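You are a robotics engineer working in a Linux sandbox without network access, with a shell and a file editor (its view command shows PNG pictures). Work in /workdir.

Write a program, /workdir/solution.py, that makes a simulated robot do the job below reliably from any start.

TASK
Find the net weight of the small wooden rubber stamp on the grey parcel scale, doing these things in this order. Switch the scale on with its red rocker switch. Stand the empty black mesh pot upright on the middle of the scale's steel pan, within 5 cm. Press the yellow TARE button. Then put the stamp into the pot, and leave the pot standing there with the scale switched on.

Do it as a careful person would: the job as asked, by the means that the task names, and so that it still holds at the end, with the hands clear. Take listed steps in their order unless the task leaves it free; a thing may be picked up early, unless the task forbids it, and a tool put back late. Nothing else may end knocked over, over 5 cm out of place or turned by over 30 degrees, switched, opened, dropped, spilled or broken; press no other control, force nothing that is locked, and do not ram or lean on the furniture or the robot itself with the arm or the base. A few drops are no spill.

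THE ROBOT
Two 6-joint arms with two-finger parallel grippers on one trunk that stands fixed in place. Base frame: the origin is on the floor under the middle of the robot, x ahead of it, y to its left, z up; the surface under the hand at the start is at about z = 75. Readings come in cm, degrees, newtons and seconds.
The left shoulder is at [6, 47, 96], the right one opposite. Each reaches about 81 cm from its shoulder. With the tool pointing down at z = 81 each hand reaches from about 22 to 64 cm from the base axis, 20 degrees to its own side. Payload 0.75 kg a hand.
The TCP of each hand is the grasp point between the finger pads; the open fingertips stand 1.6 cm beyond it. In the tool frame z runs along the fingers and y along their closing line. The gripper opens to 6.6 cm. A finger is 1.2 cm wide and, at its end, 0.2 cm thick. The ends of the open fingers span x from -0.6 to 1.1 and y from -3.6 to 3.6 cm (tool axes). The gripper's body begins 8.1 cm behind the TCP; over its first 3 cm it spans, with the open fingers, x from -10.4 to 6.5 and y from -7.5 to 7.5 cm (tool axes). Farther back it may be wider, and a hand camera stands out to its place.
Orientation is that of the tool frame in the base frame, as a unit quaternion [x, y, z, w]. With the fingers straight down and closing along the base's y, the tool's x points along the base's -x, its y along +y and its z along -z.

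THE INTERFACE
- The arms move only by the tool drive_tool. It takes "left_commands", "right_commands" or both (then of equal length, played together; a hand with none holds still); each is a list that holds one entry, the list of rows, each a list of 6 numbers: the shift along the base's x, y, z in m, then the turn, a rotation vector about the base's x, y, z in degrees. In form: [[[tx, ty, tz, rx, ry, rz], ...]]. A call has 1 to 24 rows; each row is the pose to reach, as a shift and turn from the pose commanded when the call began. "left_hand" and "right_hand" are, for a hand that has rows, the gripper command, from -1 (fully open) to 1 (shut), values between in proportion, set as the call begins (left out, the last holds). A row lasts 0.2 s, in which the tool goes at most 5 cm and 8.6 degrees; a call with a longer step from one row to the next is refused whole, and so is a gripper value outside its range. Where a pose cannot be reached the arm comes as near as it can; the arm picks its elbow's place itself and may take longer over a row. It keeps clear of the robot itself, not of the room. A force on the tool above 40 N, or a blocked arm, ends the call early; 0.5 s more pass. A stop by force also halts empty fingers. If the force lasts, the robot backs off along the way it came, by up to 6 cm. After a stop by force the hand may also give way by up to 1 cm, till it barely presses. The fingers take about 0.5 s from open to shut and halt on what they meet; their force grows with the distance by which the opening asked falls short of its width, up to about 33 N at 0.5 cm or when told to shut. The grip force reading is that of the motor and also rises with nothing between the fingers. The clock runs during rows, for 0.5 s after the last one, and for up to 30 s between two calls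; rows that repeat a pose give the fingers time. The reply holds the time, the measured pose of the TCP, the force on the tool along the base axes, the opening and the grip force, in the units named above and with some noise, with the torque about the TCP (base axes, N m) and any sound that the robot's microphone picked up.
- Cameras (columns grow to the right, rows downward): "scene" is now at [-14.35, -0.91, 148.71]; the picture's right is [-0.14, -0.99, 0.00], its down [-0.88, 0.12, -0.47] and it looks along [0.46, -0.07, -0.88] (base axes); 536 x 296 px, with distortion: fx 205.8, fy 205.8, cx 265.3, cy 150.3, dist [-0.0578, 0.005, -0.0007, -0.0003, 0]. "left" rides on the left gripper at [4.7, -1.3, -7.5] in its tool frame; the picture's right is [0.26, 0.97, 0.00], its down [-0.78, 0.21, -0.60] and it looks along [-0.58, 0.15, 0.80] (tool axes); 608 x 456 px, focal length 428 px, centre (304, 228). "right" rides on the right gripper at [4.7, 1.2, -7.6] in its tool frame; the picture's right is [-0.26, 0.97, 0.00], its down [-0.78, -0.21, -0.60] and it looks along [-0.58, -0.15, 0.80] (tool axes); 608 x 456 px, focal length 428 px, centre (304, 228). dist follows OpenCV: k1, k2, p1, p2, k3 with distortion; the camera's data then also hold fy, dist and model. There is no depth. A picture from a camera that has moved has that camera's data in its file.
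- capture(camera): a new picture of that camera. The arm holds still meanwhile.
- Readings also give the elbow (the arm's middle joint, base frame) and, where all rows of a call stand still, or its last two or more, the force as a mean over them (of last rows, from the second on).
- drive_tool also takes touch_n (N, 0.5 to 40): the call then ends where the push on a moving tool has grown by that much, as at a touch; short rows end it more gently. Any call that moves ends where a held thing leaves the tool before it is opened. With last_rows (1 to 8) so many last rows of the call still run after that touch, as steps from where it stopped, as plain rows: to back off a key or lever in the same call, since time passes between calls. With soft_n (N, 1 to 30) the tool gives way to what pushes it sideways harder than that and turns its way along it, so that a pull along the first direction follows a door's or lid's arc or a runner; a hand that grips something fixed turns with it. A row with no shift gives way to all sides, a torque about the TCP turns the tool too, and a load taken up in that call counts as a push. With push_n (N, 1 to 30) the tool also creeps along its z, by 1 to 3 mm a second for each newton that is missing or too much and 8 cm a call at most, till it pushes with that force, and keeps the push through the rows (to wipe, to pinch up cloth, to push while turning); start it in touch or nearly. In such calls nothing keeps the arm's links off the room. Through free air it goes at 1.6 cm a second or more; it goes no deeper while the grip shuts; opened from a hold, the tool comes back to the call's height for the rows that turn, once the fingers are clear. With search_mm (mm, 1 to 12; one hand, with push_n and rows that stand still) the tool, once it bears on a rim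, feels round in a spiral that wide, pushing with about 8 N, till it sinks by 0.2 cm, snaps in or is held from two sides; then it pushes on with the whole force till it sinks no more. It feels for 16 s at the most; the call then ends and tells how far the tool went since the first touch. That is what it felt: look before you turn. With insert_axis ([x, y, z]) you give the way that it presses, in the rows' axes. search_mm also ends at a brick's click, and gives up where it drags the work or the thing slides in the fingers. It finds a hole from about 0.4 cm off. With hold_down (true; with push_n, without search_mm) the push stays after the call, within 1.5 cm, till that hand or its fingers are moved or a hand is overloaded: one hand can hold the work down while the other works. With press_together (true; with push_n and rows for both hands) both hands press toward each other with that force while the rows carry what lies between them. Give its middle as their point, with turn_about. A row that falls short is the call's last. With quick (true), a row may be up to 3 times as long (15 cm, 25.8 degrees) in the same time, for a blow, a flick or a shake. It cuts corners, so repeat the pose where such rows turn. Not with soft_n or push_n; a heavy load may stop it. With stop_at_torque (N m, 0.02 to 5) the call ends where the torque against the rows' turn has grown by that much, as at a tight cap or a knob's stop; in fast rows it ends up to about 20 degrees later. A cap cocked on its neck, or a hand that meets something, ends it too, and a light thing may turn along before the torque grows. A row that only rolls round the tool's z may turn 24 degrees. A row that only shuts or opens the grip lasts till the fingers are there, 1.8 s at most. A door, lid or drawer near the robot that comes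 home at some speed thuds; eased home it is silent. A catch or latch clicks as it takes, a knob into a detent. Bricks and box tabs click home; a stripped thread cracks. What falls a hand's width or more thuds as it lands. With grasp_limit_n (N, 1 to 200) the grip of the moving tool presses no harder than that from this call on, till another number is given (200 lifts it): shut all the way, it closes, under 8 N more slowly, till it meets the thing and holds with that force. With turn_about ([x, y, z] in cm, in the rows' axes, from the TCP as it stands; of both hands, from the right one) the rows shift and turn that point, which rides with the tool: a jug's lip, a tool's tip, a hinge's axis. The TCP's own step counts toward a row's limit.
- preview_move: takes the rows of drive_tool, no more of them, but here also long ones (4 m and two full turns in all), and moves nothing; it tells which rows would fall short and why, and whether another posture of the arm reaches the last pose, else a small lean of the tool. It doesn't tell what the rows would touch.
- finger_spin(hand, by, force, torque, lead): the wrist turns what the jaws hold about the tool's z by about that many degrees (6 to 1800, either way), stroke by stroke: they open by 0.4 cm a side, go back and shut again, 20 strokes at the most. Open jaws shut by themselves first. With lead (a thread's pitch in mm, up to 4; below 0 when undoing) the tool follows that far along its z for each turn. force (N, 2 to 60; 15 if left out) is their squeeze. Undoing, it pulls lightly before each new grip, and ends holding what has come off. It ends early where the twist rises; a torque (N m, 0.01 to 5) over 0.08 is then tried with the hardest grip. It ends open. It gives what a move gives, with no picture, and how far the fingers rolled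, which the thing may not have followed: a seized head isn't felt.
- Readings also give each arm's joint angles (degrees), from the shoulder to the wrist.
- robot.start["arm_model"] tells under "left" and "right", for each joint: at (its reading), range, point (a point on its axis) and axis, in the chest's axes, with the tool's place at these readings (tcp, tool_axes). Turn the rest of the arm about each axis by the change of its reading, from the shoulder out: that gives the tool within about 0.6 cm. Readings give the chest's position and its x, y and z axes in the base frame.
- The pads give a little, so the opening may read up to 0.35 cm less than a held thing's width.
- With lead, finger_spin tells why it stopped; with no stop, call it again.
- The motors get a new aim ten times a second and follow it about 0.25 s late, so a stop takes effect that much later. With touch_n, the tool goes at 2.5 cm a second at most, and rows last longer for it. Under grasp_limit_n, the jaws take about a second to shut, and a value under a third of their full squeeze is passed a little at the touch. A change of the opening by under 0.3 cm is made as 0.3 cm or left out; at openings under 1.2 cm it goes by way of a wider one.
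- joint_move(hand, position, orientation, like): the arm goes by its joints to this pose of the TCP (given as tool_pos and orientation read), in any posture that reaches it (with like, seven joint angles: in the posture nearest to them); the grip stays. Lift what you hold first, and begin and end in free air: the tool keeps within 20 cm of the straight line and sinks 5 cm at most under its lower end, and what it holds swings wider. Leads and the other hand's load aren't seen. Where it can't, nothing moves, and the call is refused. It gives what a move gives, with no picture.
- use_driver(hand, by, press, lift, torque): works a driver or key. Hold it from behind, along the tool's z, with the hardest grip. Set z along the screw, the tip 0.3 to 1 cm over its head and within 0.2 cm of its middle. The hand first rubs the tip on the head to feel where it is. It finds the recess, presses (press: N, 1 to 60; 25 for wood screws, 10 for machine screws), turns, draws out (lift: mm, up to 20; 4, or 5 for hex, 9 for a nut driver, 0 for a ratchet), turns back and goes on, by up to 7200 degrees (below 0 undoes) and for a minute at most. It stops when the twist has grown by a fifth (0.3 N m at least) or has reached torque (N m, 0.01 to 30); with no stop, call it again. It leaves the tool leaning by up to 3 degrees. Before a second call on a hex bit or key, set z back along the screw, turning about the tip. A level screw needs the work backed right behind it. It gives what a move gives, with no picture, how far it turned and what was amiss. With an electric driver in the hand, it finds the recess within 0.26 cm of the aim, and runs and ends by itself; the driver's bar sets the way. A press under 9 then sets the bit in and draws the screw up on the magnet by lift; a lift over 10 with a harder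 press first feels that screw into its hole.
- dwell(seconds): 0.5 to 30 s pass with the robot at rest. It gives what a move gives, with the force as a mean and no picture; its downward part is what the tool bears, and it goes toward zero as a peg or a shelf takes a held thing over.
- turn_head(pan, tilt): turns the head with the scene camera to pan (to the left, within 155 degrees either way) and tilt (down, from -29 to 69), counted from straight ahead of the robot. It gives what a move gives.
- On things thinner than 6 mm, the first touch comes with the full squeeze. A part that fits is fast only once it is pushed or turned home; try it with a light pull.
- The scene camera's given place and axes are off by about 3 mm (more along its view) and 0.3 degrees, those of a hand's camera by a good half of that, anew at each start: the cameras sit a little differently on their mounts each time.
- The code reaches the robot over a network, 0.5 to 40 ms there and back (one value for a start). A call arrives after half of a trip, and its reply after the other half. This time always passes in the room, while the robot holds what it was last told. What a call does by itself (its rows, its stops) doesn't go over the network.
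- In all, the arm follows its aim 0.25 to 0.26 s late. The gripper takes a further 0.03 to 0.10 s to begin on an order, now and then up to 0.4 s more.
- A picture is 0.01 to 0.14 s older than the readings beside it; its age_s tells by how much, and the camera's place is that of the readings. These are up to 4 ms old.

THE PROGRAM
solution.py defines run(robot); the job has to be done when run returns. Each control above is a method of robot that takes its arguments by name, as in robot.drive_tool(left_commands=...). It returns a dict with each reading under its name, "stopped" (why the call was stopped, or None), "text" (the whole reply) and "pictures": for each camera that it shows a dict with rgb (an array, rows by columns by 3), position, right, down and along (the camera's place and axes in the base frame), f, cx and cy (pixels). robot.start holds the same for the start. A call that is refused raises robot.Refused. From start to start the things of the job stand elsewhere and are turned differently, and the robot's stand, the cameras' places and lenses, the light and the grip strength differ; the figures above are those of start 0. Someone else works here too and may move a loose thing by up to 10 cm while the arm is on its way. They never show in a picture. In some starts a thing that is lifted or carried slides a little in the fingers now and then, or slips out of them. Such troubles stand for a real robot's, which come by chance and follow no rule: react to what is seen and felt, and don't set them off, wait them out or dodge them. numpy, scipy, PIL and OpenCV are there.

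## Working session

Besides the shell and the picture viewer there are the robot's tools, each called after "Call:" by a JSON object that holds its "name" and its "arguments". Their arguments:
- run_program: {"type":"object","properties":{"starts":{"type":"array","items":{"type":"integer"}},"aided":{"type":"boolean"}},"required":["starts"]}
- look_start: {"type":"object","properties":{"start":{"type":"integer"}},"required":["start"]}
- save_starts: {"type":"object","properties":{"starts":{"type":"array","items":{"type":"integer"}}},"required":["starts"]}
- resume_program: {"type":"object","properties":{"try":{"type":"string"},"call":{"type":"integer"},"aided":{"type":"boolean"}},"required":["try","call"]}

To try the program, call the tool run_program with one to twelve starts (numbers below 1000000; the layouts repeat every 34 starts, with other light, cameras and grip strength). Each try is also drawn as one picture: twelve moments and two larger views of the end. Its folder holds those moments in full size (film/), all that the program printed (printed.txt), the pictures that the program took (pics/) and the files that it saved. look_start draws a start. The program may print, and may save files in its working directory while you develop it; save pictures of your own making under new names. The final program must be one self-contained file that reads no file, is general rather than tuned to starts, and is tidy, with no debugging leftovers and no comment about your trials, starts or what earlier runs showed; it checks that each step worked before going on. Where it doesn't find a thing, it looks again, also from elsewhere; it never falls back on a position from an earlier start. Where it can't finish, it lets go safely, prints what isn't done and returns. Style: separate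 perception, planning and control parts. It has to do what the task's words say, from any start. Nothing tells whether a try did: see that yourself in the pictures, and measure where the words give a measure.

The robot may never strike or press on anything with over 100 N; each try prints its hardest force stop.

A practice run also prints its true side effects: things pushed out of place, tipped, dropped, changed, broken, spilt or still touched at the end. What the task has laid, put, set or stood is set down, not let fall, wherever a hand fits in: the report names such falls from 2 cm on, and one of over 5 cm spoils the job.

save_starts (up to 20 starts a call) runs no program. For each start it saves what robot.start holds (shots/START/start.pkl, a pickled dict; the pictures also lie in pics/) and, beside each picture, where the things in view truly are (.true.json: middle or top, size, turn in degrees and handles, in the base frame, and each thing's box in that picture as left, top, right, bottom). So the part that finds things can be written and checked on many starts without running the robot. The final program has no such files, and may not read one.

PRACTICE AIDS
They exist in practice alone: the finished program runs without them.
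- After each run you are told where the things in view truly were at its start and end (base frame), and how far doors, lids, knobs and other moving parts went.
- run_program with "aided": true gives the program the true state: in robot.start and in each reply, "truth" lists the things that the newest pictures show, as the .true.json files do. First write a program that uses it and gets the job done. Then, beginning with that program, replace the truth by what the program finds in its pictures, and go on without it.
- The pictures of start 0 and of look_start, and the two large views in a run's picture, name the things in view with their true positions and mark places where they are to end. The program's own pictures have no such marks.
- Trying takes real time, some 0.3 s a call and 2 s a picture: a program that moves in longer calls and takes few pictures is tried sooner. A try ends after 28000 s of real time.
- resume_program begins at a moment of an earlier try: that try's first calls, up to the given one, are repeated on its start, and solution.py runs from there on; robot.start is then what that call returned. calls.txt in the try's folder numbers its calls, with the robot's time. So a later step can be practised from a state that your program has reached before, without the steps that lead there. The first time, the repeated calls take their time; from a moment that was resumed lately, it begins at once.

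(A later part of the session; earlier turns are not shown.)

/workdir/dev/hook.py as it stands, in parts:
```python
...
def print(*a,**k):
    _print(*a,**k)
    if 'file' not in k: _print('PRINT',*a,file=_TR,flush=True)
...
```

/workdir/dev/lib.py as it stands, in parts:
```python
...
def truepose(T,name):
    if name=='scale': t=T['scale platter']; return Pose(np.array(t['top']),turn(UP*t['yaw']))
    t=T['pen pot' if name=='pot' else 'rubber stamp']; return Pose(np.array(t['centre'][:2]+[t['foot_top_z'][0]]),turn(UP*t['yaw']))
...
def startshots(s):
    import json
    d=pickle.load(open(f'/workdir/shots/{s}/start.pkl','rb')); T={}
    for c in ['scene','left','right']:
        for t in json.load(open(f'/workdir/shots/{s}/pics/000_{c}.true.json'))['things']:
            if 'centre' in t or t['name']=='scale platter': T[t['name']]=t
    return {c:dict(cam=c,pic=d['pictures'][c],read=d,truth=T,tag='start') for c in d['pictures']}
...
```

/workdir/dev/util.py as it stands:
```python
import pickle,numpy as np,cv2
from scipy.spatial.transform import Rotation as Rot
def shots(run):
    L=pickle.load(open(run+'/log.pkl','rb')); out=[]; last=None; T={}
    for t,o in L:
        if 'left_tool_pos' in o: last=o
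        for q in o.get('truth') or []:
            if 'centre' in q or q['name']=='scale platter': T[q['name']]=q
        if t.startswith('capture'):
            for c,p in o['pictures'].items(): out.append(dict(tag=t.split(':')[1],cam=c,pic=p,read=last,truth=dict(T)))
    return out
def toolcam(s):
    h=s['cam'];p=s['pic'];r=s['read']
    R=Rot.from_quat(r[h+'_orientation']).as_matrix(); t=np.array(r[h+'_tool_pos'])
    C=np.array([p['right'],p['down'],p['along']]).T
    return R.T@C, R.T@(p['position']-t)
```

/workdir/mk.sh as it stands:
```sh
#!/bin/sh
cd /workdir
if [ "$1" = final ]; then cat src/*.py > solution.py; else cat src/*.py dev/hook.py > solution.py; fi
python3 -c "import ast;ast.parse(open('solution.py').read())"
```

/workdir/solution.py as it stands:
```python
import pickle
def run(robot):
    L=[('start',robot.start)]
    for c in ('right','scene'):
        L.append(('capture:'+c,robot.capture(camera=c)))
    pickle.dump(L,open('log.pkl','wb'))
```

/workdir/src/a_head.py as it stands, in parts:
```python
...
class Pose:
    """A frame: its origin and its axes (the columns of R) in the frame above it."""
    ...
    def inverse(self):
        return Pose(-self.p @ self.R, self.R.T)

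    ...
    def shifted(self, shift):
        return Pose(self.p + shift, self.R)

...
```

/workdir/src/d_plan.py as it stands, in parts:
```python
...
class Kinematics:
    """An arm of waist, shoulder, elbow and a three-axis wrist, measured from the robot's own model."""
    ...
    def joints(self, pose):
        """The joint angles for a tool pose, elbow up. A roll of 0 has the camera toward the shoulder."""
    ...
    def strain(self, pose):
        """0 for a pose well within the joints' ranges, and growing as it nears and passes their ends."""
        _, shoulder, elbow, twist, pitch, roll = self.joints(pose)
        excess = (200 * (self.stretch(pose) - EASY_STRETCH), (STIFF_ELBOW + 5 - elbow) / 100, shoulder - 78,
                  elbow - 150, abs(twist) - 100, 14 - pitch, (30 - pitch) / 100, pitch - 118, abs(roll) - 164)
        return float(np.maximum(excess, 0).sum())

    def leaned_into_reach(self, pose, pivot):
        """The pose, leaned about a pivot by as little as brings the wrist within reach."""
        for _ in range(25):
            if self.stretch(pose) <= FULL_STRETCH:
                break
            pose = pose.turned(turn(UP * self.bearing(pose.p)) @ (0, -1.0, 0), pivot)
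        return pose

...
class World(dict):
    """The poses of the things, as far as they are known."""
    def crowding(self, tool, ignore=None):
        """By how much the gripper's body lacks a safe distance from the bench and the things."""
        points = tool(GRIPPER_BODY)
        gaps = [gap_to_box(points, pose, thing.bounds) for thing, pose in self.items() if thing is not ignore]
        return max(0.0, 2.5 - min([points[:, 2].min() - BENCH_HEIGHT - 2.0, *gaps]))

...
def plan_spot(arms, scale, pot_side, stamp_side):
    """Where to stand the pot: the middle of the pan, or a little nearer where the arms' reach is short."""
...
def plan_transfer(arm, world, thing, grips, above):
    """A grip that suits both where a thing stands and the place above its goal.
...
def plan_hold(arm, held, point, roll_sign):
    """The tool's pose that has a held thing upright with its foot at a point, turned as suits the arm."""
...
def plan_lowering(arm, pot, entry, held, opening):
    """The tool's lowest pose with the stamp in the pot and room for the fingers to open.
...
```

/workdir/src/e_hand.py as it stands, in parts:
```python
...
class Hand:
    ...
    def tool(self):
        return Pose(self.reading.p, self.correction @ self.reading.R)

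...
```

```bash
cd /workdir && cat > dev/c10.py <<'E'
from lib import *
import time
for k in range(24):
    s=startshots(k)['scene']; st=s['read']; T=s['truth']
    arms={h:Kinematics(st['arm_model'][h],Pose(np.array(st['chest position']),np.array(st['chest axes']).T)) for h in('left','right')}
    w=World({SCALE:truepose(T,'scale'),POT:truepose(T,'pot'),STAMP:truepose(T,'stamp')}); t0=time.time(); o=f'{k} '
    def desc(h,tool,hs=(0,)):
        q=arms[h].joints(tool); return '%s t%.0f e%.0f p%.0f r%.0f s%.1f c%.1f'%(h[0],180-tool.lean,q[2],q[4],q[5],sum(arms[h].strain(tool.shifted(UP*z)) for z in hs),w.crowding(tool,ign))
    spot=plan_spot(arms,w[SCALE],'right','left'); o+=f'spot {(spot-w[SCALE].p)[:2]}'
    grips = [partial(wall_grip, wall=wall) for wall in (-1, 1)]
    ign=POT; g=plan_transfer(arms['right'],w,POT,grips,spot+2.5*UP); tool=g(w[POT]); held=tool.inverse@w[POT]
    e=plan_hold(arms['right'],held,spot+2.5*UP,np.sign(arms['right'].joints(tool)[5]))
    l=arms['right'].leaned_into_reach(e,spot+2.5*UP)
    o+=' pot '+desc('right',tool,(0,11))+' / '+desc('right',e)+' lean %.0f'%(l@held).lean
    w[POT]=Pose(spot,np.eye(3))
    ign=STAMP; g=plan_transfer(arms['left'],w,STAMP,[knob_grip],spot+10.8*UP); tool=g(w[STAMP]); held=tool.inverse@w[STAMP]
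    e=plan_hold(arms['left'],held,spot+10.8*UP,np.sign(arms['left'].joints(tool)[5]))
    low,gap=plan_lowering(arms['left'],w[POT],e,held,2.5)
    o+=' | stamp '+desc('left',tool,(0,11))+' / '+desc('left',e)+' gap %.1f lean %.0f fall %.1f'%(gap,(low@held).lean,(low@held).p[2]-spot[2]-.4)
    print(o,'%.0fs'%(time.time()-t0))
E
cd dev && python3 c10.py
```

```text
0 spot [0. 0.] pot r t18 e95 p34 r158 s0.0 c0.0 / r t18 e45 p66 r156 s0.0 c0.0 lean 0 | stamp l t12 e123 p27 r161 s0.0 c0.0 / l t12 e48 p78 r157 s0.0 c0.0 gap 0.0 lean 4 fall 0.1 1s
1 spot [-1.  -1.5] pot r t27 e117 p29 r96 s0.0 c0.0 / r t27 e29 p65 r154 s0.2 c0.0 lean 0 | stamp l t12 e129 p30 r116 s0.0 c0.0 / l t12 e42 p81 r153 s0.1 c0.0 gap 0.1 lean 4 fall 0.3 1s
2 spot [0.  0.5] pot r t12 e112 p34 r153 s0.0 c0.0 / r t12 e50 p70 r153 s0.0 c0.0 lean 0 | stamp l t12 e78 p46 r-157 s0.0 c0.0 / l t12 e30 p86 r-155 s0.2 c0.0 gap 0.0 lean 4 fall 0.1 0s
3 spot [0. 0.] pot r t12 e109 p35 r-155 s0.0 c0.0 / r t12 e69 p62 r-155 s0.0 c0.0 lean 0 | stamp l t12 e111 p32 r-153 s0.0 c0.0 / l t12 e29 p86 r-156 s0.2 c0.0 gap 0.1 lean 4 fall 0.3 1s
4 spot [ 0.  -0.5] pot r t15 e117 p29 r160 s0.0 c0.0 / r t15 e31 p76 r154 s0.2 c0.0 lean 0 | stamp l t12 e112 p32 r-153 s0.0 c0.0 / l t12 e48 p79 r-154 s0.0 c0.0 gap 0.0 lean 4 fall 0.2 1s
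5 spot [-2.5  1.5] pot r t27 e125 p31 r84 s0.0 c0.0 / r t27 e43 p58 r154 s0.1 c0.0 lean 0 | stamp l t21 e107 p31 r-113 s0.0 c0.0 / l t21 e30 p77 r-155 s0.2 c0.0 gap 0.0 lean 8 fall 0.4 1s
6 spot [-2.5  1.5] pot r t27 e109 p31 r-101 s0.0 c0.0 / r t27 e28 p66 r-153 s0.2 c0.0 lean 0 | stamp l t36 e124 p32 r-57 s0.0 c0.0 / l t36 e28 p61 r-154 s0.2 c0.0 gap 1.1 lean 8 fall 1.6 1s
7 spot [-1.5  2. ] pot r t12 e72 p50 r-163 s0.0 c0.0 / r t12 e50 p70 r-155 s0.0 c0.0 lean 0 | stamp l t18 e87 p35 r161 s0.0 c0.0 / l t18 e26 p82 r157 s0.2 c0.0 gap 0.0 lean 8 fall 0.4 0s
8 spot [-1.5  2.5] pot r t12 e104 p37 r-156 s0.0 c0.0 / r t12 e60 p66 r-154 s0.0 c0.0 lean 0 | stamp l t18 e109 p30 r127 s0.0 c0.0 / l t18 e26 p82 r158 s0.2 c0.0 gap 0.0 lean 8 fall 0.4 0s
9 spot [-1.   0.5] pot r t18 e100 p32 r-158 s0.0 c0.0 / r t18 e34 p72 r-154 s0.2 c0.0 lean 0 | stamp l t15 e121 p31 r-112 s0.0 c0.0 / l t15 e27 p84 r-155 s0.2 c0.0 gap 0.0 lean 6 fall 0.2 0s
10 spot [-1.  0.] pot r t24 e82 p34 r155 s0.0 c0.0 / r t24 e37 p64 r156 s0.1 c0.0 lean 0 | stamp l t12 e91 p40 r-156 s0.0 c0.0 / l t12 e25 p88 r-159 s0.3 c0.0 gap 0.1 lean 4 fall 0.3 0s
11 spot [-0.5 -0.5] pot r t27 e104 p29 r112 s0.0 c0.0 / r t27 e39 p60 r153 s0.1 c0.0 lean 0 | stamp l t12 e65 p52 r158 s0.0 c0.0 / l t12 e33 p85 r155 s0.2 c0.0 gap 0.0 lean 4 fall 0.2 0s
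12 spot [-3.  0.] pot r t27 e88 p30 r139 s0.0 c0.0 / r t27 e0 p79 r155 s11.0 c0.0 lean 5 | stamp l t33 e118 p31 r-69 s0.0 c0.0 / l t33 e34 p61 r-158 s0.2 c0.0 gap 0.8 lean 10 fall 1.1 0s
13 spot [-1.5 -2.5] pot r t27 e108 p32 r101 s0.0 c0.0 / r t27 e0 p78 r157 s8.1 c0.0 lean 3 | stamp l t12 e93 p40 r-155 s0.0 c0.0 / l t12 e67 p71 r-154 s0.0 c0.0 gap 0.1 lean 4 fall 0.3 1s
14 spot [0. 0.] pot r t15 e107 p32 r160 s0.0 c0.0 / r t15 e36 p74 r154 s0.1 c0.0 lean 0 | stamp l t12 e127 p29 r-124 s0.0 c0.0 / l t12 e29 p87 r-156 s0.2 c0.0 gap 0.1 lean 4 fall 0.3 1s
15 spot [-2.5  1.5] pot r t27 e134 p31 r80 s0.0 c0.0 / r t27 e0 p78 r157 s7.8 c0.0 lean 3 | stamp l t36 e114 p32 r-65 s0.0 c0.0 / l t36 e24 p63 r-156 s0.3 c0.0 gap 1.4 lean 6 fall 1.6 1s
16 spot [-2.5  1.5] pot r t27 e138 p30 r77 s0.0 c0.0 / r t27 e46 p56 r157 s0.0 c0.0 lean 0 | stamp l t30 e114 p30 r-80 s0.0 c0.0 / l t30 e28 p68 r-155 s0.2 c0.0 gap 0.6 lean 8 fall 1.1 1s
17 spot [-2.5  1. ] pot r t27 e110 p31 r100 s0.0 c0.0 / r t27 e25 p67 r153 s0.2 c0.0 lean 0 | stamp l t21 e103 p30 r-124 s0.0 c0.0 / l t21 e24 p80 r-156 s0.3 c0.0 gap 0.1 lean 8 fall 0.4 1s
18 spot [-1.5 -1.5] pot r t27 e99 p31 r115 s0.0 c0.0 / r t27 e15 p71 r158 s3.1 c0.0 lean 0 | stamp l t12 e91 p40 r-156 s0.0 c0.0 / l t12 e43 p80 r-155 s0.1 c0.0 gap 0.1 lean 4 fall 0.3 1s
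19 spot [-0.5  0.5] pot r t12 e88 p44 r-158 s0.0 c0.0 / r t12 e51 p69 r-157 s0.0 c0.0 lean 0 | stamp l t12 e121 p28 r152 s0.0 c0.0 / l t12 e25 p88 r155 s0.2 c0.0 gap 0.0 lean 4 fall 0.2 1s
20 spot [-2.5  1.5] pot r t27 e110 p31 r100 s0.0 c0.0 / r t27 e23 p67 r156 s0.5 c0.0 lean 0 | stamp l t30 e127 p32 r-64 s0.0 c0.0 / l t30 e33 p65 r-157 s0.2 c0.0 gap 0.4 lean 10 fall 1.0 1s
21 spot [-1.   1.5] pot r t12 e129 p29 r153 s0.0 c0.0 / r t12 e45 p73 r154 s0.1 c0.0 lean 0 | stamp l t15 e98 p33 r-161 s0.0 c0.0 / l t15 e27 p84 r-156 s0.2 c0.0 gap 0.0 lean 6 fall 0.3 1s
22 spot [-2.5  0. ] pot r t27 e124 p32 r85 s0.0 c0.0 / r t27 e20 p69 r154 s1.5 c0.0 lean 0 | stamp l t15 e117 p29 r130 s0.0 c0.0 / l t15 e25 p85 r164 s0.3 c0.0 gap 0.0 lean 6 fall 0.3 1s
23 spot [-1.5 -1.5] pot r t27 e118 p33 r88 s0.0 c0.0 / r t27 e1 p79 r155 s4.9 c0.0 lean 1 | stamp l t12 e106 p34 r154 s0.0 c0.0 / l t12 e27 p88 r156 s0.2 c0.0 gap 0.0 lean 4 fall 0.1 0s
```

```bash
cd /workdir && ./mk.sh
```

```text
(no output)
```

Call:
{"name": "run_program", "arguments": {"starts": [12,15,2,3], "aided": true}}

```text
start 12: the program ran to its end; ended at 437 s after 264 calls; force stops 1, the hardest at 40 N; side effects: none; picture: runs/011_start12/film.png
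truly, at the start (base frame, cm): scale switch middle [43.2, 17.7, 79.6], turned to -8.0 degrees (shut -8.0, open 8.0); pen pot middle [56.0, -28.8, 79.9], turned 169.0 degrees; scale platter top [58.3, 3.6, 81.0], turned -171.0 degrees; tare button middle [49.6, 18.8, 79.6], slid to -0.0 (shut 0.0, open 0.3); rubber stamp middle [44.3, 41.5, 78.7], turned 47.0 degrees; pen pot top [56.0, -28.8, 75.4], turned 169.0 degrees; parcel scale middle [57.9, 6.6, 78.1], turned -171.0 degrees
truly, at the end (base frame, cm): scale switch middle [43.1, 17.7, 79.6], turned to 8.0 degrees (shut -8.0, open 8.0); pen pot middle [59.1, 4.6, 85.9], turned -158.0 degrees; scale platter top [58.3, 3.6, 81.0], turned -171.0 degrees; tare button middle [49.6, 18.8, 79.6], slid to -0.0 (shut 0.0, open 0.3); rubber stamp middle [59.0, 4.8, 85.1], turned 64.0 degrees; pen pot top [59.2, 4.6, 81.4], turned -158.0 degrees; marker pen middle [45.0, 55.0, 75.9], turned -90.0 degrees; sleeve offcut middle [60.5, -56.0, 75.1], turned -90.0 degrees
truly, parts that move: scale switch turns from -8 (shut) to 8 (open) degrees: -8 at the start, -8 to 8 on the way, 8 at the end; tare button slides from 0 (shut) to 3 (open) mm: -0 at the start, -0 to 1.9 on the way, -0 at the end; pressure roller turns from 0 (shut) to 360 (open) degrees: 0 at the start, 0 to 0 on the way, 0 at the end; tape hub turns from 0 (shut) to 360 (open) degrees: 0 at the start, 0 to 0 on the way, 0 at the end; tape brake turns from 0 (shut) to 7 (open) degrees: -0 at the start, -0 to -0 on the way, -0 at the end
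Setback: the pot stands too far from the middle of the pan.
Setback: the pot isn't where it was seen.
The stamp's net weight is 35 g.

start 15: the program ran to its end; ended at 265 s after 154 calls; force stops 0; side effects: none; picture: runs/011_start15/film.png
truly, at the start (base frame, cm): scale switch middle [45.7, -16.4, 79.8], turned to -8.0 degrees (shut -8.0, open 8.0); pen pot middle [34.4, -32.8, 79.9], turned 84.0 degrees; scale platter top [58.8, -0.3, 81.0], turned -77.0 degrees; tare button middle [44.3, -10.1, 79.7], slid to -0.0 (shut 0.0, open 0.3); rubber stamp middle [42.0, 27.4, 78.7], turned 33.0 degrees; pen pot top [34.4, -32.8, 75.4], turned 84.0 degrees; parcel scale middle [55.9, -1.0, 78.1], turned -77.0 degrees; sleeve snippet middle [60.8, 23.6, 75.1], turned -90.0 degrees
truly, at the end (base frame, cm): scale switch middle [45.7, -16.4, 79.8], turned to 8.0 degrees (shut -8.0, open 8.0); pen pot middle [56.8, 2.0, 85.8], turned 91.0 degrees; tare button middle [44.3, -10.1, 79.7], slid to -0.0 (shut 0.0, open 0.3); rubber stamp middle [56.6, 2.4, 85.1], turned 36.0 degrees; pen pot top [56.8, 2.0, 81.3], turned 91.0 degrees; marker pen middle [45.0, 45.0, 75.9], turned -90.0 degrees
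truly, parts that move: scale switch turns from -8 (shut) to 8 (open) degrees: -8 at the start, -8 to 8 on the way, 8 at the end; tare button slides from 0 (shut) to 3 (open) mm: -0 at the start, -0 to 2.5 on the way, -0 at the end; pressure roller turns from 0 (shut) to 360 (open) degrees: 0 at the start, 0 to 0 on the way, 0 at the end; tape hub turns from 0 (shut) to 360 (open) degrees: 0 at the start, 0 to 0 on the way, 0 at the end; tape brake turns from 0 (shut) to 7 (open) degrees: -0 at the start, -0 to -0 on the way, -0 at the end
The stamp's net weight is 35 g.

start 2: the program ran to its end; ended at 331 s after 214 calls; force stops 0; side effects: none; picture: runs/011_start2/film.png
truly, at the start (base frame, cm): scale switch middle [29.5, 16.8, 79.5], turned to -8.0 degrees (shut -8.0, open 8.0); pen pot middle [40.1, -28.9, 79.9], turned -29.0 degrees; scale platter top [40.5, -0.7, 80.8], turned 174.0 degrees; tare button middle [35.9, 16.2, 79.5], slid to -0.0 (shut 0.0, open 0.3); rubber stamp middle [55.3, 32.8, 78.7], turned 59.0 degrees; parcel scale middle [40.8, 2.3, 77.9], turned 174.0 degrees; sleeve snippet middle [60.8, 28.6, 75.1], turned -90.0 degrees
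truly, at the end (base frame, cm): scale switch middle [29.4, 16.9, 79.5], turned to 8.0 degrees (shut -8.0, open 8.0); pen pot middle [40.2, 0.1, 85.7], turned 4.0 degrees; scale platter top [40.5, -0.7, 80.8], turned 174.0 degrees; tare button middle [35.9, 16.2, 79.5], slid to -0.0 (shut 0.0, open 0.3); rubber stamp middle [40.1, 0.2, 84.9], turned 30.0 degrees; marker pen middle [45.0, 50.0, 75.9], turned -90.0 degrees
truly, parts that move: scale switch turns from -8 (shut) to 8 (open) degrees: -8 at the start, -8 to 8 on the way, 8 at the end; tare button slides from 0 (shut) to 3 (open) mm: -0 at the start, -0 to 2.8 on the way, -0 at the end; pressure roller turns from 0 (shut) to 360 (open) degrees: 0 at the start, 0 to 0 on the way, 0 at the end
Setback: the pot doesn't sit well in the fingers.
Setback: the pot doesn't sit well in the fingers.
The stamp's net weight is 35 g.

start 3: the program ran to its end; ended at 465 s after 285 calls; force stops 0; side effects: none; picture: runs/011_start3/film.png
truly, at the start (base frame, cm): scale switch middle [49.5, 7.7, 79.5], turned to -8.0 degrees (shut -8.0, open 8.0); pen pot middle [43.3, -43.9, 79.9], turned 84.0 degrees; scale platter top [33.0, -4.9, 80.8], turned 89.0 degrees; tare button middle [49.5, 1.2, 79.5], slid to -0.0 (shut 0.0, open 0.3); rubber stamp middle [37.6, 25.7, 78.7], turned 141.0 degrees; pen pot top [43.3, -43.9, 75.4], turned 84.0 degrees; parcel scale middle [36.0, -4.9, 77.9], turned 89.0 degrees
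truly, at the end (base frame, cm): scale switch middle [48.0, 9.0, 79.5], turned to 8.0 degrees (shut -8.0, open 8.0); pen pot middle [32.4, -4.8, 85.7], turned 138.0 degrees; scale platter top [32.1, -4.4, 80.8], turned 93.0 degrees; tare button middle [48.3, 2.5, 79.5], slid to -0.0 (shut 0.0, open 0.3); rubber stamp middle [32.4, -4.5, 84.9], turned 117.0 degrees; marker pen middle [40.0, 45.0, 75.9], turned -90.0 degrees
truly, parts that move: scale switch turns from -8 (shut) to 8 (open) degrees: -8 at the start, -8 to 8 on the way, 8 at the end; tare button slides from 0 (shut) to 3 (open) mm: -0 at the start, -0 to 1.8 on the way, -0 at the end; pressure roller turns from 0 (shut) to 360 (open) degrees: 0 at the start, 0 to 0 on the way, 0 at the end; tape hub turns from 0 (shut) to 360 (open) degrees: 0 at the start, 0 to 0 on the way, 0 at the end; tape brake turns from 0 (shut) to 7 (open) degrees: -0 at the start, -0 to -0 on the way, -0 at the end
Setback: the scale isn't where it was seen.
Setback: the display stays dark.
Setback: the pot isn't where it was seen.
The stamp's net weight is 35 g.
```

```bash
cd /workdir && grep -v '^   scene' runs/011_start3/trace.txt | cut -c1-200 | sed -n 1,150p
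```

```text
 #1 t=5.5 l n=24 d=[-6.67 40.82  2.04]  -> [28.99, 44.07, 106.02] F [9.8, -2.0, 4.4] op 6.6 0.1 e103 
 #2 t=6.4 l n=2 d=[0. 0. 0.]  -> [28.85, 44.12, 105.96] F [10.7, -1.9, 4.7] op 6.6 0.1 e103 
 #3 t=8.6 r n=8 d=[ -2.84 -16.83  -8.18]  -> [28.94, -44.19, 105.21] F [13.1, 3.8, 6.8] op 6.6 0.1 e104 
LOCATED scale [32.63 -4.42 80.72] lean 0 yaw 89 true [33.0, -4.9, 80.8] None 89.0
LOCATED pot [ 42.88 -43.37  75.01] lean 0 yaw -2 true [43.3, -43.9, 79.9] 0 84.0
 #8 t=17.8 l n=24 d=[ 17.65 -22.01  -6.7 ]  -> [46.08, 22.69, 99.12] F [-12.4, 8.2, -3.8] op 6.6 0.1 e69 
 #9 t=21.2 l n=14 d=[  2.45 -13.26  -2.96]  -> [48.62, 9.3, 96.16] F [-3.9, 4.4, 3.7] op 6.6 0.1 e41 
 #10 t=23.1 l n=7 d=[ 0.27 -0.1  -5.93]  -> [48.89, 9.02, 90.51] F [2.3, -2.7, 6.0] op 6.6 0.1 e50 
fit001_display find_close #11 score 0.99 pan 1.00/0.30 rocker 1.00/1.00 tare 0.98/1.00 display 1.00/0.22 p [33.59 -6.21 82.02] lean 3.3 true [33.0, -4.9, 80.8] tilt None
   -> p [33.78 -5.72 80.89] correction [ 3.11 -1.18  0.  ] tilt 11 q [-42.  51.  50.   0.  68. 160.]
 #12 t=25.7 l n=6 d=[ 0.15 -0.04 -5.57]  -> [48.96, 8.99, 84.81] F [2.2, -3.5, 5.7] op 6.6 0.2 e56 
 #13 t=27.2 l n=5 d=[ 0.37 -0.24  2.04]  -> [49.0, 8.99, 84.84] F [16.2, -15.6, -2.5] op 6.6 0.1 e56 
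 #14 t=28.7 l n=5 d=[ 0.12 -0.21  1.38]  -> [49.16, 8.93, 85.73] F [9.2, -7.9, -5.6] op 6.6 0.1 e55 
 #15 t=30.3 l n=5 d=[-0.12 -0.07  0.29]  -> [49.22, 8.85, 86.18] F [19.3, -15.3, -2.6] op 6.6 0.1 e56 
fit002_display find_close #16 score 0.96 pan 1.00/0.22 rocker 0.92/1.00 tare 0.98/1.00 display 1.00/0.17 p [34.05 -5.8  81.09] lean 0.6 true [33.0, -4.9, 80.8] tilt None
   -> p [34.09 -5.76 80.88] correction [ 3.54 -1.57  0.01] tilt 13 q [-40.  52.  56.  -4.  58. 162.]
 #17 t=32.5 l n=3 d=[0. 0. 0.] g=1.00 -> [49.23, 8.85, 86.22] F [16.0, -13.1, -3.7] op 0.0 25.9 e56 
 #18 t=34.7 l n=8 d=[ 0.04  0.5  -5.24]  -> [49.26, 8.97, 83.23] F [0.8, -2.2, 4.4] op 0.0 25.8 e58 
 #19 t=36.2 l n=5 d=[ 0.11 -0.02 -0.52]  -> [49.22, 9.18, 82.41] F [-14.1, 11.3, 1.9] op 0.0 25.7 e58 
 #20 t=37.8 l n=5 d=[ 0.02 -0.4   0.3 ]  -> [49.49, 8.92, 82.71] F [-14.2, 14.0, 1.0] op 0.0 25.9 e57 
 #21 t=38.9 l n=3 d=[-0.08  0.06 -0.61]  -> [49.55, 8.82, 82.43] F [2.6, -1.2, 5.3] op 0.0 25.9 e56 
 #22 t=40.0 l n=3 d=[-0.   -0.03 -0.37]  -> [49.6, 8.8, 82.14] F [3.0, -2.1, 5.3] op 0.0 26.0 e56 
 #23 t=41.1 l n=3 d=[-0.05  0.03 -0.43]  -> [49.59, 8.79, 81.86] F [4.3, -3.1, 7.0] op 0.0 25.3 e57 
 #24 t=42.3 l n=3 d=[-0.04 -0.01 -0.35]  -> [49.64, 8.73, 81.86] F [3.9, -1.5, 9.6] op 0.0 25.4 e57 
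 #25 t=43.4 l n=3 d=[-0.01 -0.03 -0.25]  -> [49.68, 8.69, 81.85] F [5.1, -3.7, 11.8] op 0.0 26.0 e57 
 #26 t=44.5 l n=3 d=[-0.01  0.01 -0.25]  -> [49.76, 8.6, 81.8] F [5.2, -2.7, 15.3] op 0.0 25.8 e57 
 #27 t=45.7 l n=3 d=[ 0.04 -0.05 -0.27]  -> [49.86, 8.48, 81.8] F [7.2, -4.4, 15.8] op 0.0 26.0 e57 
 #28 t=46.8 l n=3 d=[ 0.03 -0.06 -0.23]  -> [49.88, 8.43, 81.8] F [-2.3, 3.9, 14.2] op 0.0 25.9 e57 
 #29 t=47.9 l n=3 d=[-0.03 -0.02 -0.25]  -> [49.94, 8.34, 81.78] F [3.5, -1.1, 17.3] op 0.0 26.0 e57 
 #30 t=49.1 l n=3 d=[-0.01 -0.03 -0.24]  -> [50.06, 8.22, 81.75] F [6.5, -3.8, 19.0] op 0.0 25.7 e58 
 #31 t=50.2 l n=3 d=[ 0.04 -0.03 -0.32]  -> [50.13, 8.09, 81.71] F [4.9, -2.6, 21.0] op 0.0 25.6 e58 
 #32 t=51.3 l n=3 d=[ 0.07 -0.05 -0.25]  -> [50.17, 8.04, 81.7] F [2.2, 0.2, 21.1] op 0.0 26.1 e58 
 #33 t=52.5 l n=3 d=[-0.02  0.01 -0.3 ]  -> [50.3, 7.9, 81.67] F [6.3, -4.3, 24.6] op 0.0 25.8 e58 
 #34 t=53.6 l n=3 d=[ 0.09 -0.06 -0.27]  -> [50.6, 7.92, 81.2] F [3.9, -0.9, 18.0] op 0.0 25.7 e58 
 #35 t=54.7 l n=3 d=[ 0.    0.   -0.54]  -> [50.74, 7.88, 81.08] F [1.7, 0.6, 20.8] op 0.0 25.7 e58 
 #36 t=55.9 l n=3 d=[ 0.06 -0.05 -0.23]  -> [50.81, 7.87, 80.99] F [1.3, 1.3, 23.0] op 0.0 25.5 e58 
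 #37 t=57.0 l n=3 d=[-0.    0.   -0.25]  -> [50.82, 7.87, 80.98] F [0.7, 1.9, 23.6] op 0.0 26.3 e58 
 #38 t=58.1 l n=3 d=[-0.06  0.04 -0.31]  -> [50.85, 7.85, 80.97] F [2.9, 0.9, 28.2] op 0.0 26.0 e58 
 #39 t=59.2 l n=3 d=[-0.04  0.04 -0.3 ]  -> [50.91, 7.79, 80.93] F [4.4, -0.5, 30.7] op 0.0 26.0 e58 
 #40 t=60.4 l n=3 d=[-0.01 -0.   -0.25]  -> [50.98, 7.74, 80.93] F [1.9, 0.3, 31.8] op 0.0 25.4 e59 
 #41 t=61.5 l n=3 d=[ 0.01 -0.01 -0.27]  -> [51.03, 7.7, 80.93] F [-0.4, 3.0, 32.7] op 0.0 26.1 e59 
 #42 t=63.0 l n=5 d=[-1.23  1.01  8.79]  -> [47.93, 10.02, 82.71] F [0.0, 0.2, -8.5] op 0.0 26.2 e57 
 #43 t=64.6 l n=5 d=[ 1.5  -0.88  5.04]  -> [49.39, 8.71, 87.52] F [0.3, 0.0, -7.8] op 0.0 25.7 e54 
 #44 t=66.1 l n=3 d=[0. 0. 0.] g=-1.00 -> [49.5, 8.71, 87.92] F [-2.8, 2.4, -7.3] op 6.55 0.2 e53 
 #45 t=67.9 l n=6 d=[ 0.02 -0.01  9.34]  -> [49.93, 8.41, 97.03] F [-2.4, 2.6, -7.4] op 6.55 0.0 e39 
 #46 t=70.6 l n=11 d=[ -1.39 -12.33  -1.87]  -> [48.5, -3.82, 97.63] F [1.3, 0.2, 5.9] op 6.55 0.1 e45 
 #47 t=72.2 l n=5 d=[ 0.21  0.3  -5.97]  -> [48.59, -3.68, 91.78] F [1.5, -3.6, 5.9] op 6.55 0.0 e51 
fit003_display find_close #48 score 0.98 pan 0.86/0.31 rocker 0.00/0.00 tare 1.00/0.27 display 1.00/0.99 p [32.3  -4.94 81.22] lean 0.7 true [32.1, -4.4, 80.8] tilt None
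   -> p [32.43 -4.98 81.02] correction [ 3.35 -2.27  0.03] tilt 39 q [-48.  53.  51.  -8.  36. 167.]
LCD '' shown 1.00
 #49 t=74.7 l n=5 d=[ 0.03 -0.03  7.25]  -> [48.57, -3.7, 95.75] F [-1.2, 0.9, -7.9] op 6.55 0.0 e46 
 #50 t=80.0 l n=24 d=[-1.91 -1.59  0.68]  -> [46.79, -5.15, 99.23] F [-17.8, 19.8, -5.8] op 6.55 0.1 e36 
 #51 t=85.0 l n=22 d=[-1.36 -1.06  0.57]  -> [45.66, -6.29, 97.32] F [18.4, -23.1, 3.2] op 6.55 0.0 e43 
 #52 t=86.5 l n=5 d=[-0.07  0.23 -7.49]  -> [45.51, -5.88, 92.66] F [2.6, -1.9, 5.2] op 6.55 0.0 e52 
fit004_display find_close #53 score 0.43 pan 0.09/0.18 rocker 0.22/0.51 tare 0.84/1.00 display 0.27/1.00 p [31.74 -3.67 81.68] lean 2.2 true [32.1, -4.4, 80.8] tilt None
SETBACK the scale isn't where it was seen
PRINT Setback: the scale isn't where it was seen.
 #54 t=88.5 l n=3 d=[0. 0. 0.] g=-0.98 -> [45.49, -5.9, 92.66] F [4.0, -2.5, 6.2] op 6.55 0.0 e52 
 #55 t=89.8 l n=4 d=[-0.01  0.01  6.28]  -> [45.52, -5.85, 95.83] F [-0.1, 0.3, -8.4] op 6.55 0.1 e47 
 #56 t=91.0 l n=3 d=[0. 0. 0.] g=-1.00 -> [45.52, -5.85, 95.83] F [-0.3, 1.1, -7.6] op 6.55 0.0 e47 
 #57 t=92.1 r n=3 d=[0. 0. 0.] g=-1.00 -> [28.88, -44.18, 105.2] F [11.1, 2.4, 5.6] op 6.6 0.1 e104 
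 #58 t=93.2 r n=3 d=[0. 0. 0.] g=-1.00 -> [28.88, -44.18, 105.2] F [11.0, 2.9, 5.9] op 6.6 0.1 e104 
 #59 t=97.6 l n=19 d=[-16.72  50.36   8.18]  -> [29.04, 44.1, 107.33] F [10.4, -1.9, 3.6] op 6.55 0.0 e100 
LOCATED scale [31.79 -3.99 80.71] lean 0 yaw 92 true [32.1, -4.4, 80.8] None 93.0
LOCATED pot [ 42.87 -43.37  75.01] lean 0 yaw -1 true [43.3, -43.9, 79.9] 0 84.0
 #64 t=106.7 l n=24 d=[ 13.77 -15.2   -5.79]  -> [42.15, 29.33, 101.5] F [-12.4, 6.3, -2.8] op 6.55 0.0 e79 
 #65 t=112.1 l n=24 d=[  4.51 -18.83  -5.08]  -> [46.98, 10.43, 96.45] F [0.2, 0.1, 4.7] op 6.55 0.0 e46 
 #66 t=113.4 l n=4 d=[ 0.32 -0.01 -5.25]  -> [47.17, 10.31, 91.11] F [3.0, -3.6, 5.8] op 6.55 0.0 e54 
fit005_display find_close #67 score 0.99 pan 0.91/0.37 rocker 1.00/1.00 tare 0.98/1.00 display 1.00/0.51 p [33.23 -5.26 80.71] lean 0.7 true [32.1, -4.4, 80.8] tilt None
   -> p [33.1  -5.26 80.89] correction [ 3.33 -1.57  0.01] tilt 8 q [-40.  47.  54.  -4.  69. 143.]
 #68 t=115.9 l n=6 d=[ 0.41 -0.   -5.23]  -> [47.62, 10.3, 86.05] F [2.2, -2.3, 5.2] op 6.55 0.2 e58 
fit006_display find_close #69 score 0.85 pan 0.97/0.22 rocker 0.79/1.00 tare 0.79/1.00 display 1.00/0.25 p [33.28 -5.34 80.89] lean 0.2 true [32.1, -4.4, 80.8] tilt None
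   -> p [33.28 -5.33 80.84] correction [ 3.5  -1.56  0.01] tilt 9 q [-40.  51.  58.  -5.  61. 143.]
 #70 t=118.3 l n=3 d=[0. 0. 0.] g=1.00 -> [47.64, 10.32, 86.02] F [1.5, -0.9, 5.6] op 0.0 25.9 e58 
 #71 t=120.5 l n=8 d=[-0.13 -0.13 -3.66]  -> [47.59, 10.37, 82.4] F [3.8, -2.6, 4.9] op 0.0 25.7 e61 
 #72 t=122.0 l n=5 d=[ 0.17 -0.24  0.27]  -> [47.59, 10.33, 82.32] F [-14.6, 13.4, 1.4] op 0.0 25.7 e60 
 #73 t=123.5 l n=5 d=[ 0.19 -0.18  0.35]  -> [47.71, 10.13, 82.58] F [-14.9, 13.2, 0.5] op 0.0 26.0 e59 
 #74 t=124.7 l n=3 d=[-0.14  0.15 -0.63]  -> [47.74, 10.09, 82.37] F [3.1, -2.4, 4.9] op 0.0 26.3 e60 
 #75 t=125.8 l n=3 d=[ 0.01  0.02 -0.35]  -> [47.69, 10.12, 81.89] F [-1.1, 1.1, 5.4] op 0.0 25.4 e60 
 #76 t=126.9 l n=3 d=[-0.04  0.06 -0.5 ]  -> [47.77, 10.06, 81.82] F [8.1, -5.2, 12.0] op 0.0 26.2 e60 
 #77 t=128.1 l n=3 d=[ 0.05  0.   -0.32]  -> [47.87, 9.97, 81.84] F [1.3, -1.6, 9.8] op 0.0 25.8 e60 
 #78 t=129.2 l n=3 d=[ 0.03 -0.   -0.24]  -> [47.91, 9.93, 81.83] F [1.6, -1.8, 11.8] op 0.0 25.8 e60 
 #79 t=130.3 l n=3 d=[ 0.01  0.01 -0.24]  -> [47.94, 9.9, 81.81] F [-3.2, 2.7, 14.0] op 0.0 25.4 e60 
 #80 t=131.4 l n=3 d=[-0.01  0.03 -0.28]  -> [48.01, 9.83, 81.79] F [2.5, -2.7, 16.6] op 0.0 26.2 e60 
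 #81 t=132.6 l n=3 d=[ 0.02  0.02 -0.24]  -> [48.07, 9.73, 81.78] F [1.0, -1.2, 17.9] op 0.0 26.2 e60 
 #82 t=133.7 l n=3 d=[ 0.01 -0.   -0.24]  -> [48.12, 9.69, 81.77] F [-0.4, -0.1, 19.0] op 0.0 26.4 e60 
 #83 t=134.8 l n=3 d=[ 0.01  0.01 -0.24]  -> [48.22, 9.63, 81.77] F [-0.8, -0.2, 20.8] op 0.0 25.9 e60 
 #84 t=136.0 l n=3 d=[ 0.03 -0.03 -0.25]  -> [48.32, 9.52, 81.73] F [0.5, 0.0, 22.4] op 0.0 26.1 e60 
 #85 t=137.1 l n=3 d=[ 0.07 -0.05 -0.26]  -> [48.46, 9.38, 81.69] F [3.4, -2.7, 25.4] op 0.0 25.9 e61 
 #86 t=138.2 l n=3 d=[ 0.03 -0.02 -0.33]  -> [48.57, 9.31, 81.7] F [-1.4, 0.8, 25.0] op 0.0 26.6 e61 
 #87 t=139.4 l n=3 d=[-0.01 -0.   -0.25]  -> [48.62, 9.27, 81.69] F [-1.7, 0.6, 26.5] op 0.0 25.6 e61 
 #88 t=140.5 l n=3 d=[-0.01 -0.   -0.25]  -> [48.64, 9.21, 81.68] F [-2.7, 1.2, 28.4] op 0.0 25.4 e61 
 #89 t=141.6 l n=3 d=[-0.01 -0.   -0.25]  -> [48.69, 9.17, 81.67] F [-3.0, 3.0, 29.6] op 0.0 25.7 e61 
 #90 t=142.8 l n=3 d=[-0.02  0.01 -0.28]  -> [48.76, 9.12, 81.65] F [-0.9, 0.8, 31.3] op 0.0 25.8 e61 
 #91 t=143.9 l n=3 d=[ 0.01 -0.   -0.3 ]  -> [48.81, 9.06, 81.64] F [-6.4, 5.5, 32.7] op 0.0 25.9 e61 
 #92 t=145.4 l n=5 d=[-0.62  0.8   8.03]  -> [46.66, 11.11, 83.12] F [-1.5, 1.4, -8.4] op 0.0 25.8 e59 
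 #93 t=146.8 l n=4 d=[ 1.05 -0.91  4.58]  -> [47.98, 10.08, 87.48] F [0.1, -0.3, -7.9] op 0.0 26.3 e56 
 #94 t=148.3 l n=3 d=[0. 0. 0.] g=-1.00 -> [48.12, 10.02, 87.77] F [13.9, -12.5, -2.5] op 6.6 0.0 e55 
 #95 t=150.1 l n=6 d=[ 0.07 -0.01  9.52]  -> [48.43, 9.85, 97.03] F [-1.3, 1.1, -7.9] op 6.6 0.1 e42 
 #96 t=153.0 l n=12 d=[ -0.51 -12.48  -1.81]  -> [48.0, -2.45, 97.44] F [2.0, -2.2, 4.9] op 6.6 0.0 e51 
 #97 t=154.6 l n=5 d=[-0.02  0.13 -5.7 ]  -> [48.08, -2.38, 91.92] F [2.3, -1.6, 7.0] op 6.6 0.0 e57 
fit007_display find_close #98 score 0.99 pan 0.88/0.33 rocker 0.00/0.00 tare 1.00/0.40 display 1.00/1.00 p [32.42 -4.94 81.32] lean 1.1 true [32.1, -4.4, 80.8] tilt None
   -> p [32.61 -5.01 81.06] correction [ 3.12 -2.57  0.04] tilt 39 q [-48.  50.  57.  -9.  34. 168.]
LCD '' shown 1.00
 #99 t=157.2 l n=5 d=[ 0.11 -0.14  7.37]  -> [48.22, -2.56, 96.16] F [3.6, -2.5, -6.7] op 6.6 0.1 e51 
 #100 t=162.6 l n=24 d=[-1.72 -1.39  0.86]  -> [46.29, -3.91, 99.74] F [-15.2, 19.3, -6.1] op 6.6 0.1 e41 
 #101 t=167.5 l n=22 d=[-1.52 -1.01  0.38]  -> [45.03, -5.07, 97.87] F [12.1, -15.2, -1.9] op 6.6 0.0 e48 
 #102 t=169.0 l n=5 d=[-0.16  0.26 -8.  ]  -> [44.79, -4.7, 92.64] F [4.0, -1.7, 6.0] op 6.6 0.1 e57 
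fit008_display find_close #103 score 1.00 pan 1.00/0.18 rocker 1.00/0.89 tare 1.00/1.00 display 1.00/1.00 p [32.35 -4.86 80.8 ] lean 0.8 true [32.1, -4.4, 80.8] tilt None
   -> p [32.21 -4.95 80.94] correction [ 2.63 -1.92  0.04] tilt 39 q [ -52.   49.   57.   -5.   35. -159.]
LCD '' shown 1.00
SETBACK the display stays dark
PRINT Setback: the display stays dark.
 #104 t=171.1 l n=3 d=[0. 0. 0.] g=-1.00 -> [44.79, -4.7, 92.64] F [3.4, -1.7, 5.7] op 6.6 0.0 e57 
 #105 t=172.4 l n=4 d=[-0.02  0.03  6.24]  -> [44.59, -4.56, 95.77] F [0.5, 0.9, -8.4] op 6.6 0.0 e53 
 #106 t=173.5 l n=3 d=[0. 0. 0.] g=-1.00 -> [44.59, -4.56, 95.77] F [0.4, 1.6, -8.1] op 6.6 0.0 e53 
 #107 t=174.7 r n=3 d=[0. 0. 0.] g=-1.00 -> [28.87, -44.19, 105.19] F [11.6, 2.4, 5.7] op 6.6 0.1 e104 
 #108 t=175.8 r n=3 d=[0. 0. 0.] g=-1.00 -> [28.87, -44.19, 105.19] F [11.7, 2.7, 4.3] op 6.6 0.1 e104 
 #109 t=179.9 l n=18 d=[-15.84  49.02   8.26]  -> [29.07, 44.03, 107.27] F [9.7, -2.3, 3.7] op 6.6 0.0 e100 
LOCATED scale [31.82 -4.   80.71] lean 0 yaw 92 true [32.1, -4.4, 80.8] None 93.0
LOCATED pot [ 42.86 -43.38  75.01] lean 0 yaw -2 true [43.3, -43.9, 79.9] 0 84.0
 #114 t=189.2 l n=24 d=[ 13.77 -15.27  -5.8 ]  -> [42.25, 29.19, 101.36] F [-11.5, 6.3, -3.9] op 6.6 0.0 e79 
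 #115 t=194.6 l n=24 d=[  4.54 -18.79  -5.05]  -> [47.15, 10.33, 96.38] F [-0.4, -0.7, 5.2] op 6.6 0.1 e46 
 #116 t=195.9 l n=4 d=[ 0.2   0.07 -5.18]  -> [47.1, 10.23, 91.3] F [2.5, -2.7, 5.5] op 6.6 0.0 e53 
fit009_display find_close #117 score 0.99 pan 0.93/0.37 rocker 1.00/1.00 tare 0.98/1.00 display 1.00/0.51 p [33.14 -5.38 80.94] lean 0.7 true [32.1, -4.4, 80.8] tilt None
   -> p [33.06 -5.27 80.88] correction [ 3.24 -1.5   0.02] tilt 8 q [-41.  47.  53.  -4.  70. 142.]
 #118 t=198.7 l n=7 d=[ 0.4  -0.01 -5.42]  -> [47.51, 10.22, 85.8] F [2.5, -2.3, 6.3] op 6.6 0.0 e58 
 #119 t=200.2 l n=5 d=[ 0.32 -0.25  1.7 ]  -> [47.53, 10.24, 85.85] F [-0.9, 1.7, -3.4] op 6.6 0.0 e58 
 #120 t=201.8 l n=5 d=[ 0.1  -0.24  0.54]  -> [47.66, 10.12, 86.09] F [-4.5, 3.2, -5.4] op 6.6 0.0 e58 
fit010_display find_close #121 score 0.85 pan 0.94/0.21 rocker 0.81/1.00 tare 0.77/1.00 display 1.00/0.26 p [33.26 -5.25 80.93] lean 0.5 true [32.1, -4.4, 80.8] tilt None
   -> p [33.27 -5.29 81.03] correction [ 2.77 -1.58  0.03] tilt 9 q [-40.  51.  58.  -4.  62. 143.]
 #122 t=204.0 l n=3 d=[0. 0. 0.] g=1.00 -> [47.71, 10.07, 86.1] F [10.7, -8.3, -1.2] op 0.0 25.3 e58 
 #123 t=206.2 l n=8 d=[-0.26  0.32 -5.21]  -> [47.76, 10.22, 82.89] F [2.7, -2.4, 5.1] op 0.0 25.8 e59 
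 #124 t=207.7 l n=5 d=[ 0.06 -0.17 -0.03]  -> [47.75, 10.21, 82.41] F [-11.8, 9.9, 0.2] op 0.0 26.1 e58 
 #125 t=209.2 l n=5 d=[ 0.41 -0.38  1.69]  -> [47.87, 10.04, 82.59] F [-6.0, 5.0, -5.4] op 0.0 25.8 e58 
 #126 t=210.8 l n=5 d=[-0.22  0.31  0.02]  -> [47.78, 10.14, 82.46] F [14.8, -13.4, -5.0] op 0.0 25.7 e58 
 #127 t=212.3 l n=5 d=[ 0.14 -0.03  0.41]  -> [47.79, 10.09, 82.58] F [12.7, -11.3, -5.6] op 0.0 26.3 e58 
 #128 t=213.8 l n=5 d=[0.14 0.07 0.29]  -> [47.82, 10.09, 82.89] F [16.7, -16.3, -3.6] op 0.0 25.6 e58 
 #129 t=214.9 l n=3 d=[-0.31  0.26 -1.86]  -> [47.83, 10.18, 82.67] F [-1.2, -0.4, 0.6] op 0.0 25.7 e59 
 #130 t=216.1 l n=3 d=[-0.06  0.05 -0.33]  -> [47.81, 10.2, 82.61] F [5.2, -5.6, 4.1] op 0.0 25.5 e59 
 #131 t=217.2 l n=3 d=[-0.02  0.01 -0.25]  -> [47.77, 10.25, 82.44] F [4.3, -4.8, 4.6] op 0.0 25.6 e59 
 #132 t=218.4 l n=3 d=[-0.07  0.07 -0.4 ]  -> [47.73, 10.31, 82.18] F [4.1, -4.8, 4.3] op 0.0 25.7 e60 
 #133 t=219.5 l n=3 d=[-0.03  0.03 -0.39]  -> [47.73, 10.36, 81.99] F [-0.3, 0.7, 4.5] op 0.0 25.7 e60 
 #134 t=220.6 l n=3 d=[-0.09  0.08 -0.39]  -> [47.75, 10.36, 81.84] F [5.3, -4.8, 8.2] op 0.0 25.7 e60 
 #135 t=221.8 l n=3 d=[-0.08  0.06 -0.32]  -> [47.71, 10.48, 81.55] F [7.6, -6.1, 11.5] op 0.0 25.9 e61  heard: click
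 #136 t=223.3 l n=5 d=[ 0.3  -0.67  7.98]  -> [47.72, 10.24, 86.73] F [-0.3, 1.2, -8.2] op 0.0 26.3 e55 
 #137 t=224.8 l n=3 d=[0. 0. 0.] g=-1.00 -> [47.75, 10.17, 86.91] F [3.2, -1.7, -6.8] op 6.6 0.0 e55 
 #138 t=226.9 l n=7 d=[-0.15  0.13 10.09]  -> [47.91, 10.02, 96.82] F [-0.3, 1.1, -8.4] op 6.6 0.1 e40 
 #139 t=230.4 l n=15 d=[  0.09 -12.45  -1.62]  -> [47.99, -2.42, 97.55] F [1.0, 0.0, 4.5] op 6.6 0.1 e50 
 #140 t=231.9 l n=5 d=[-0.01  0.11 -5.78]  -> [47.9, -2.24, 91.75] F [1.3, -1.7, 5.5] op 6.6 0.0 e57 
```

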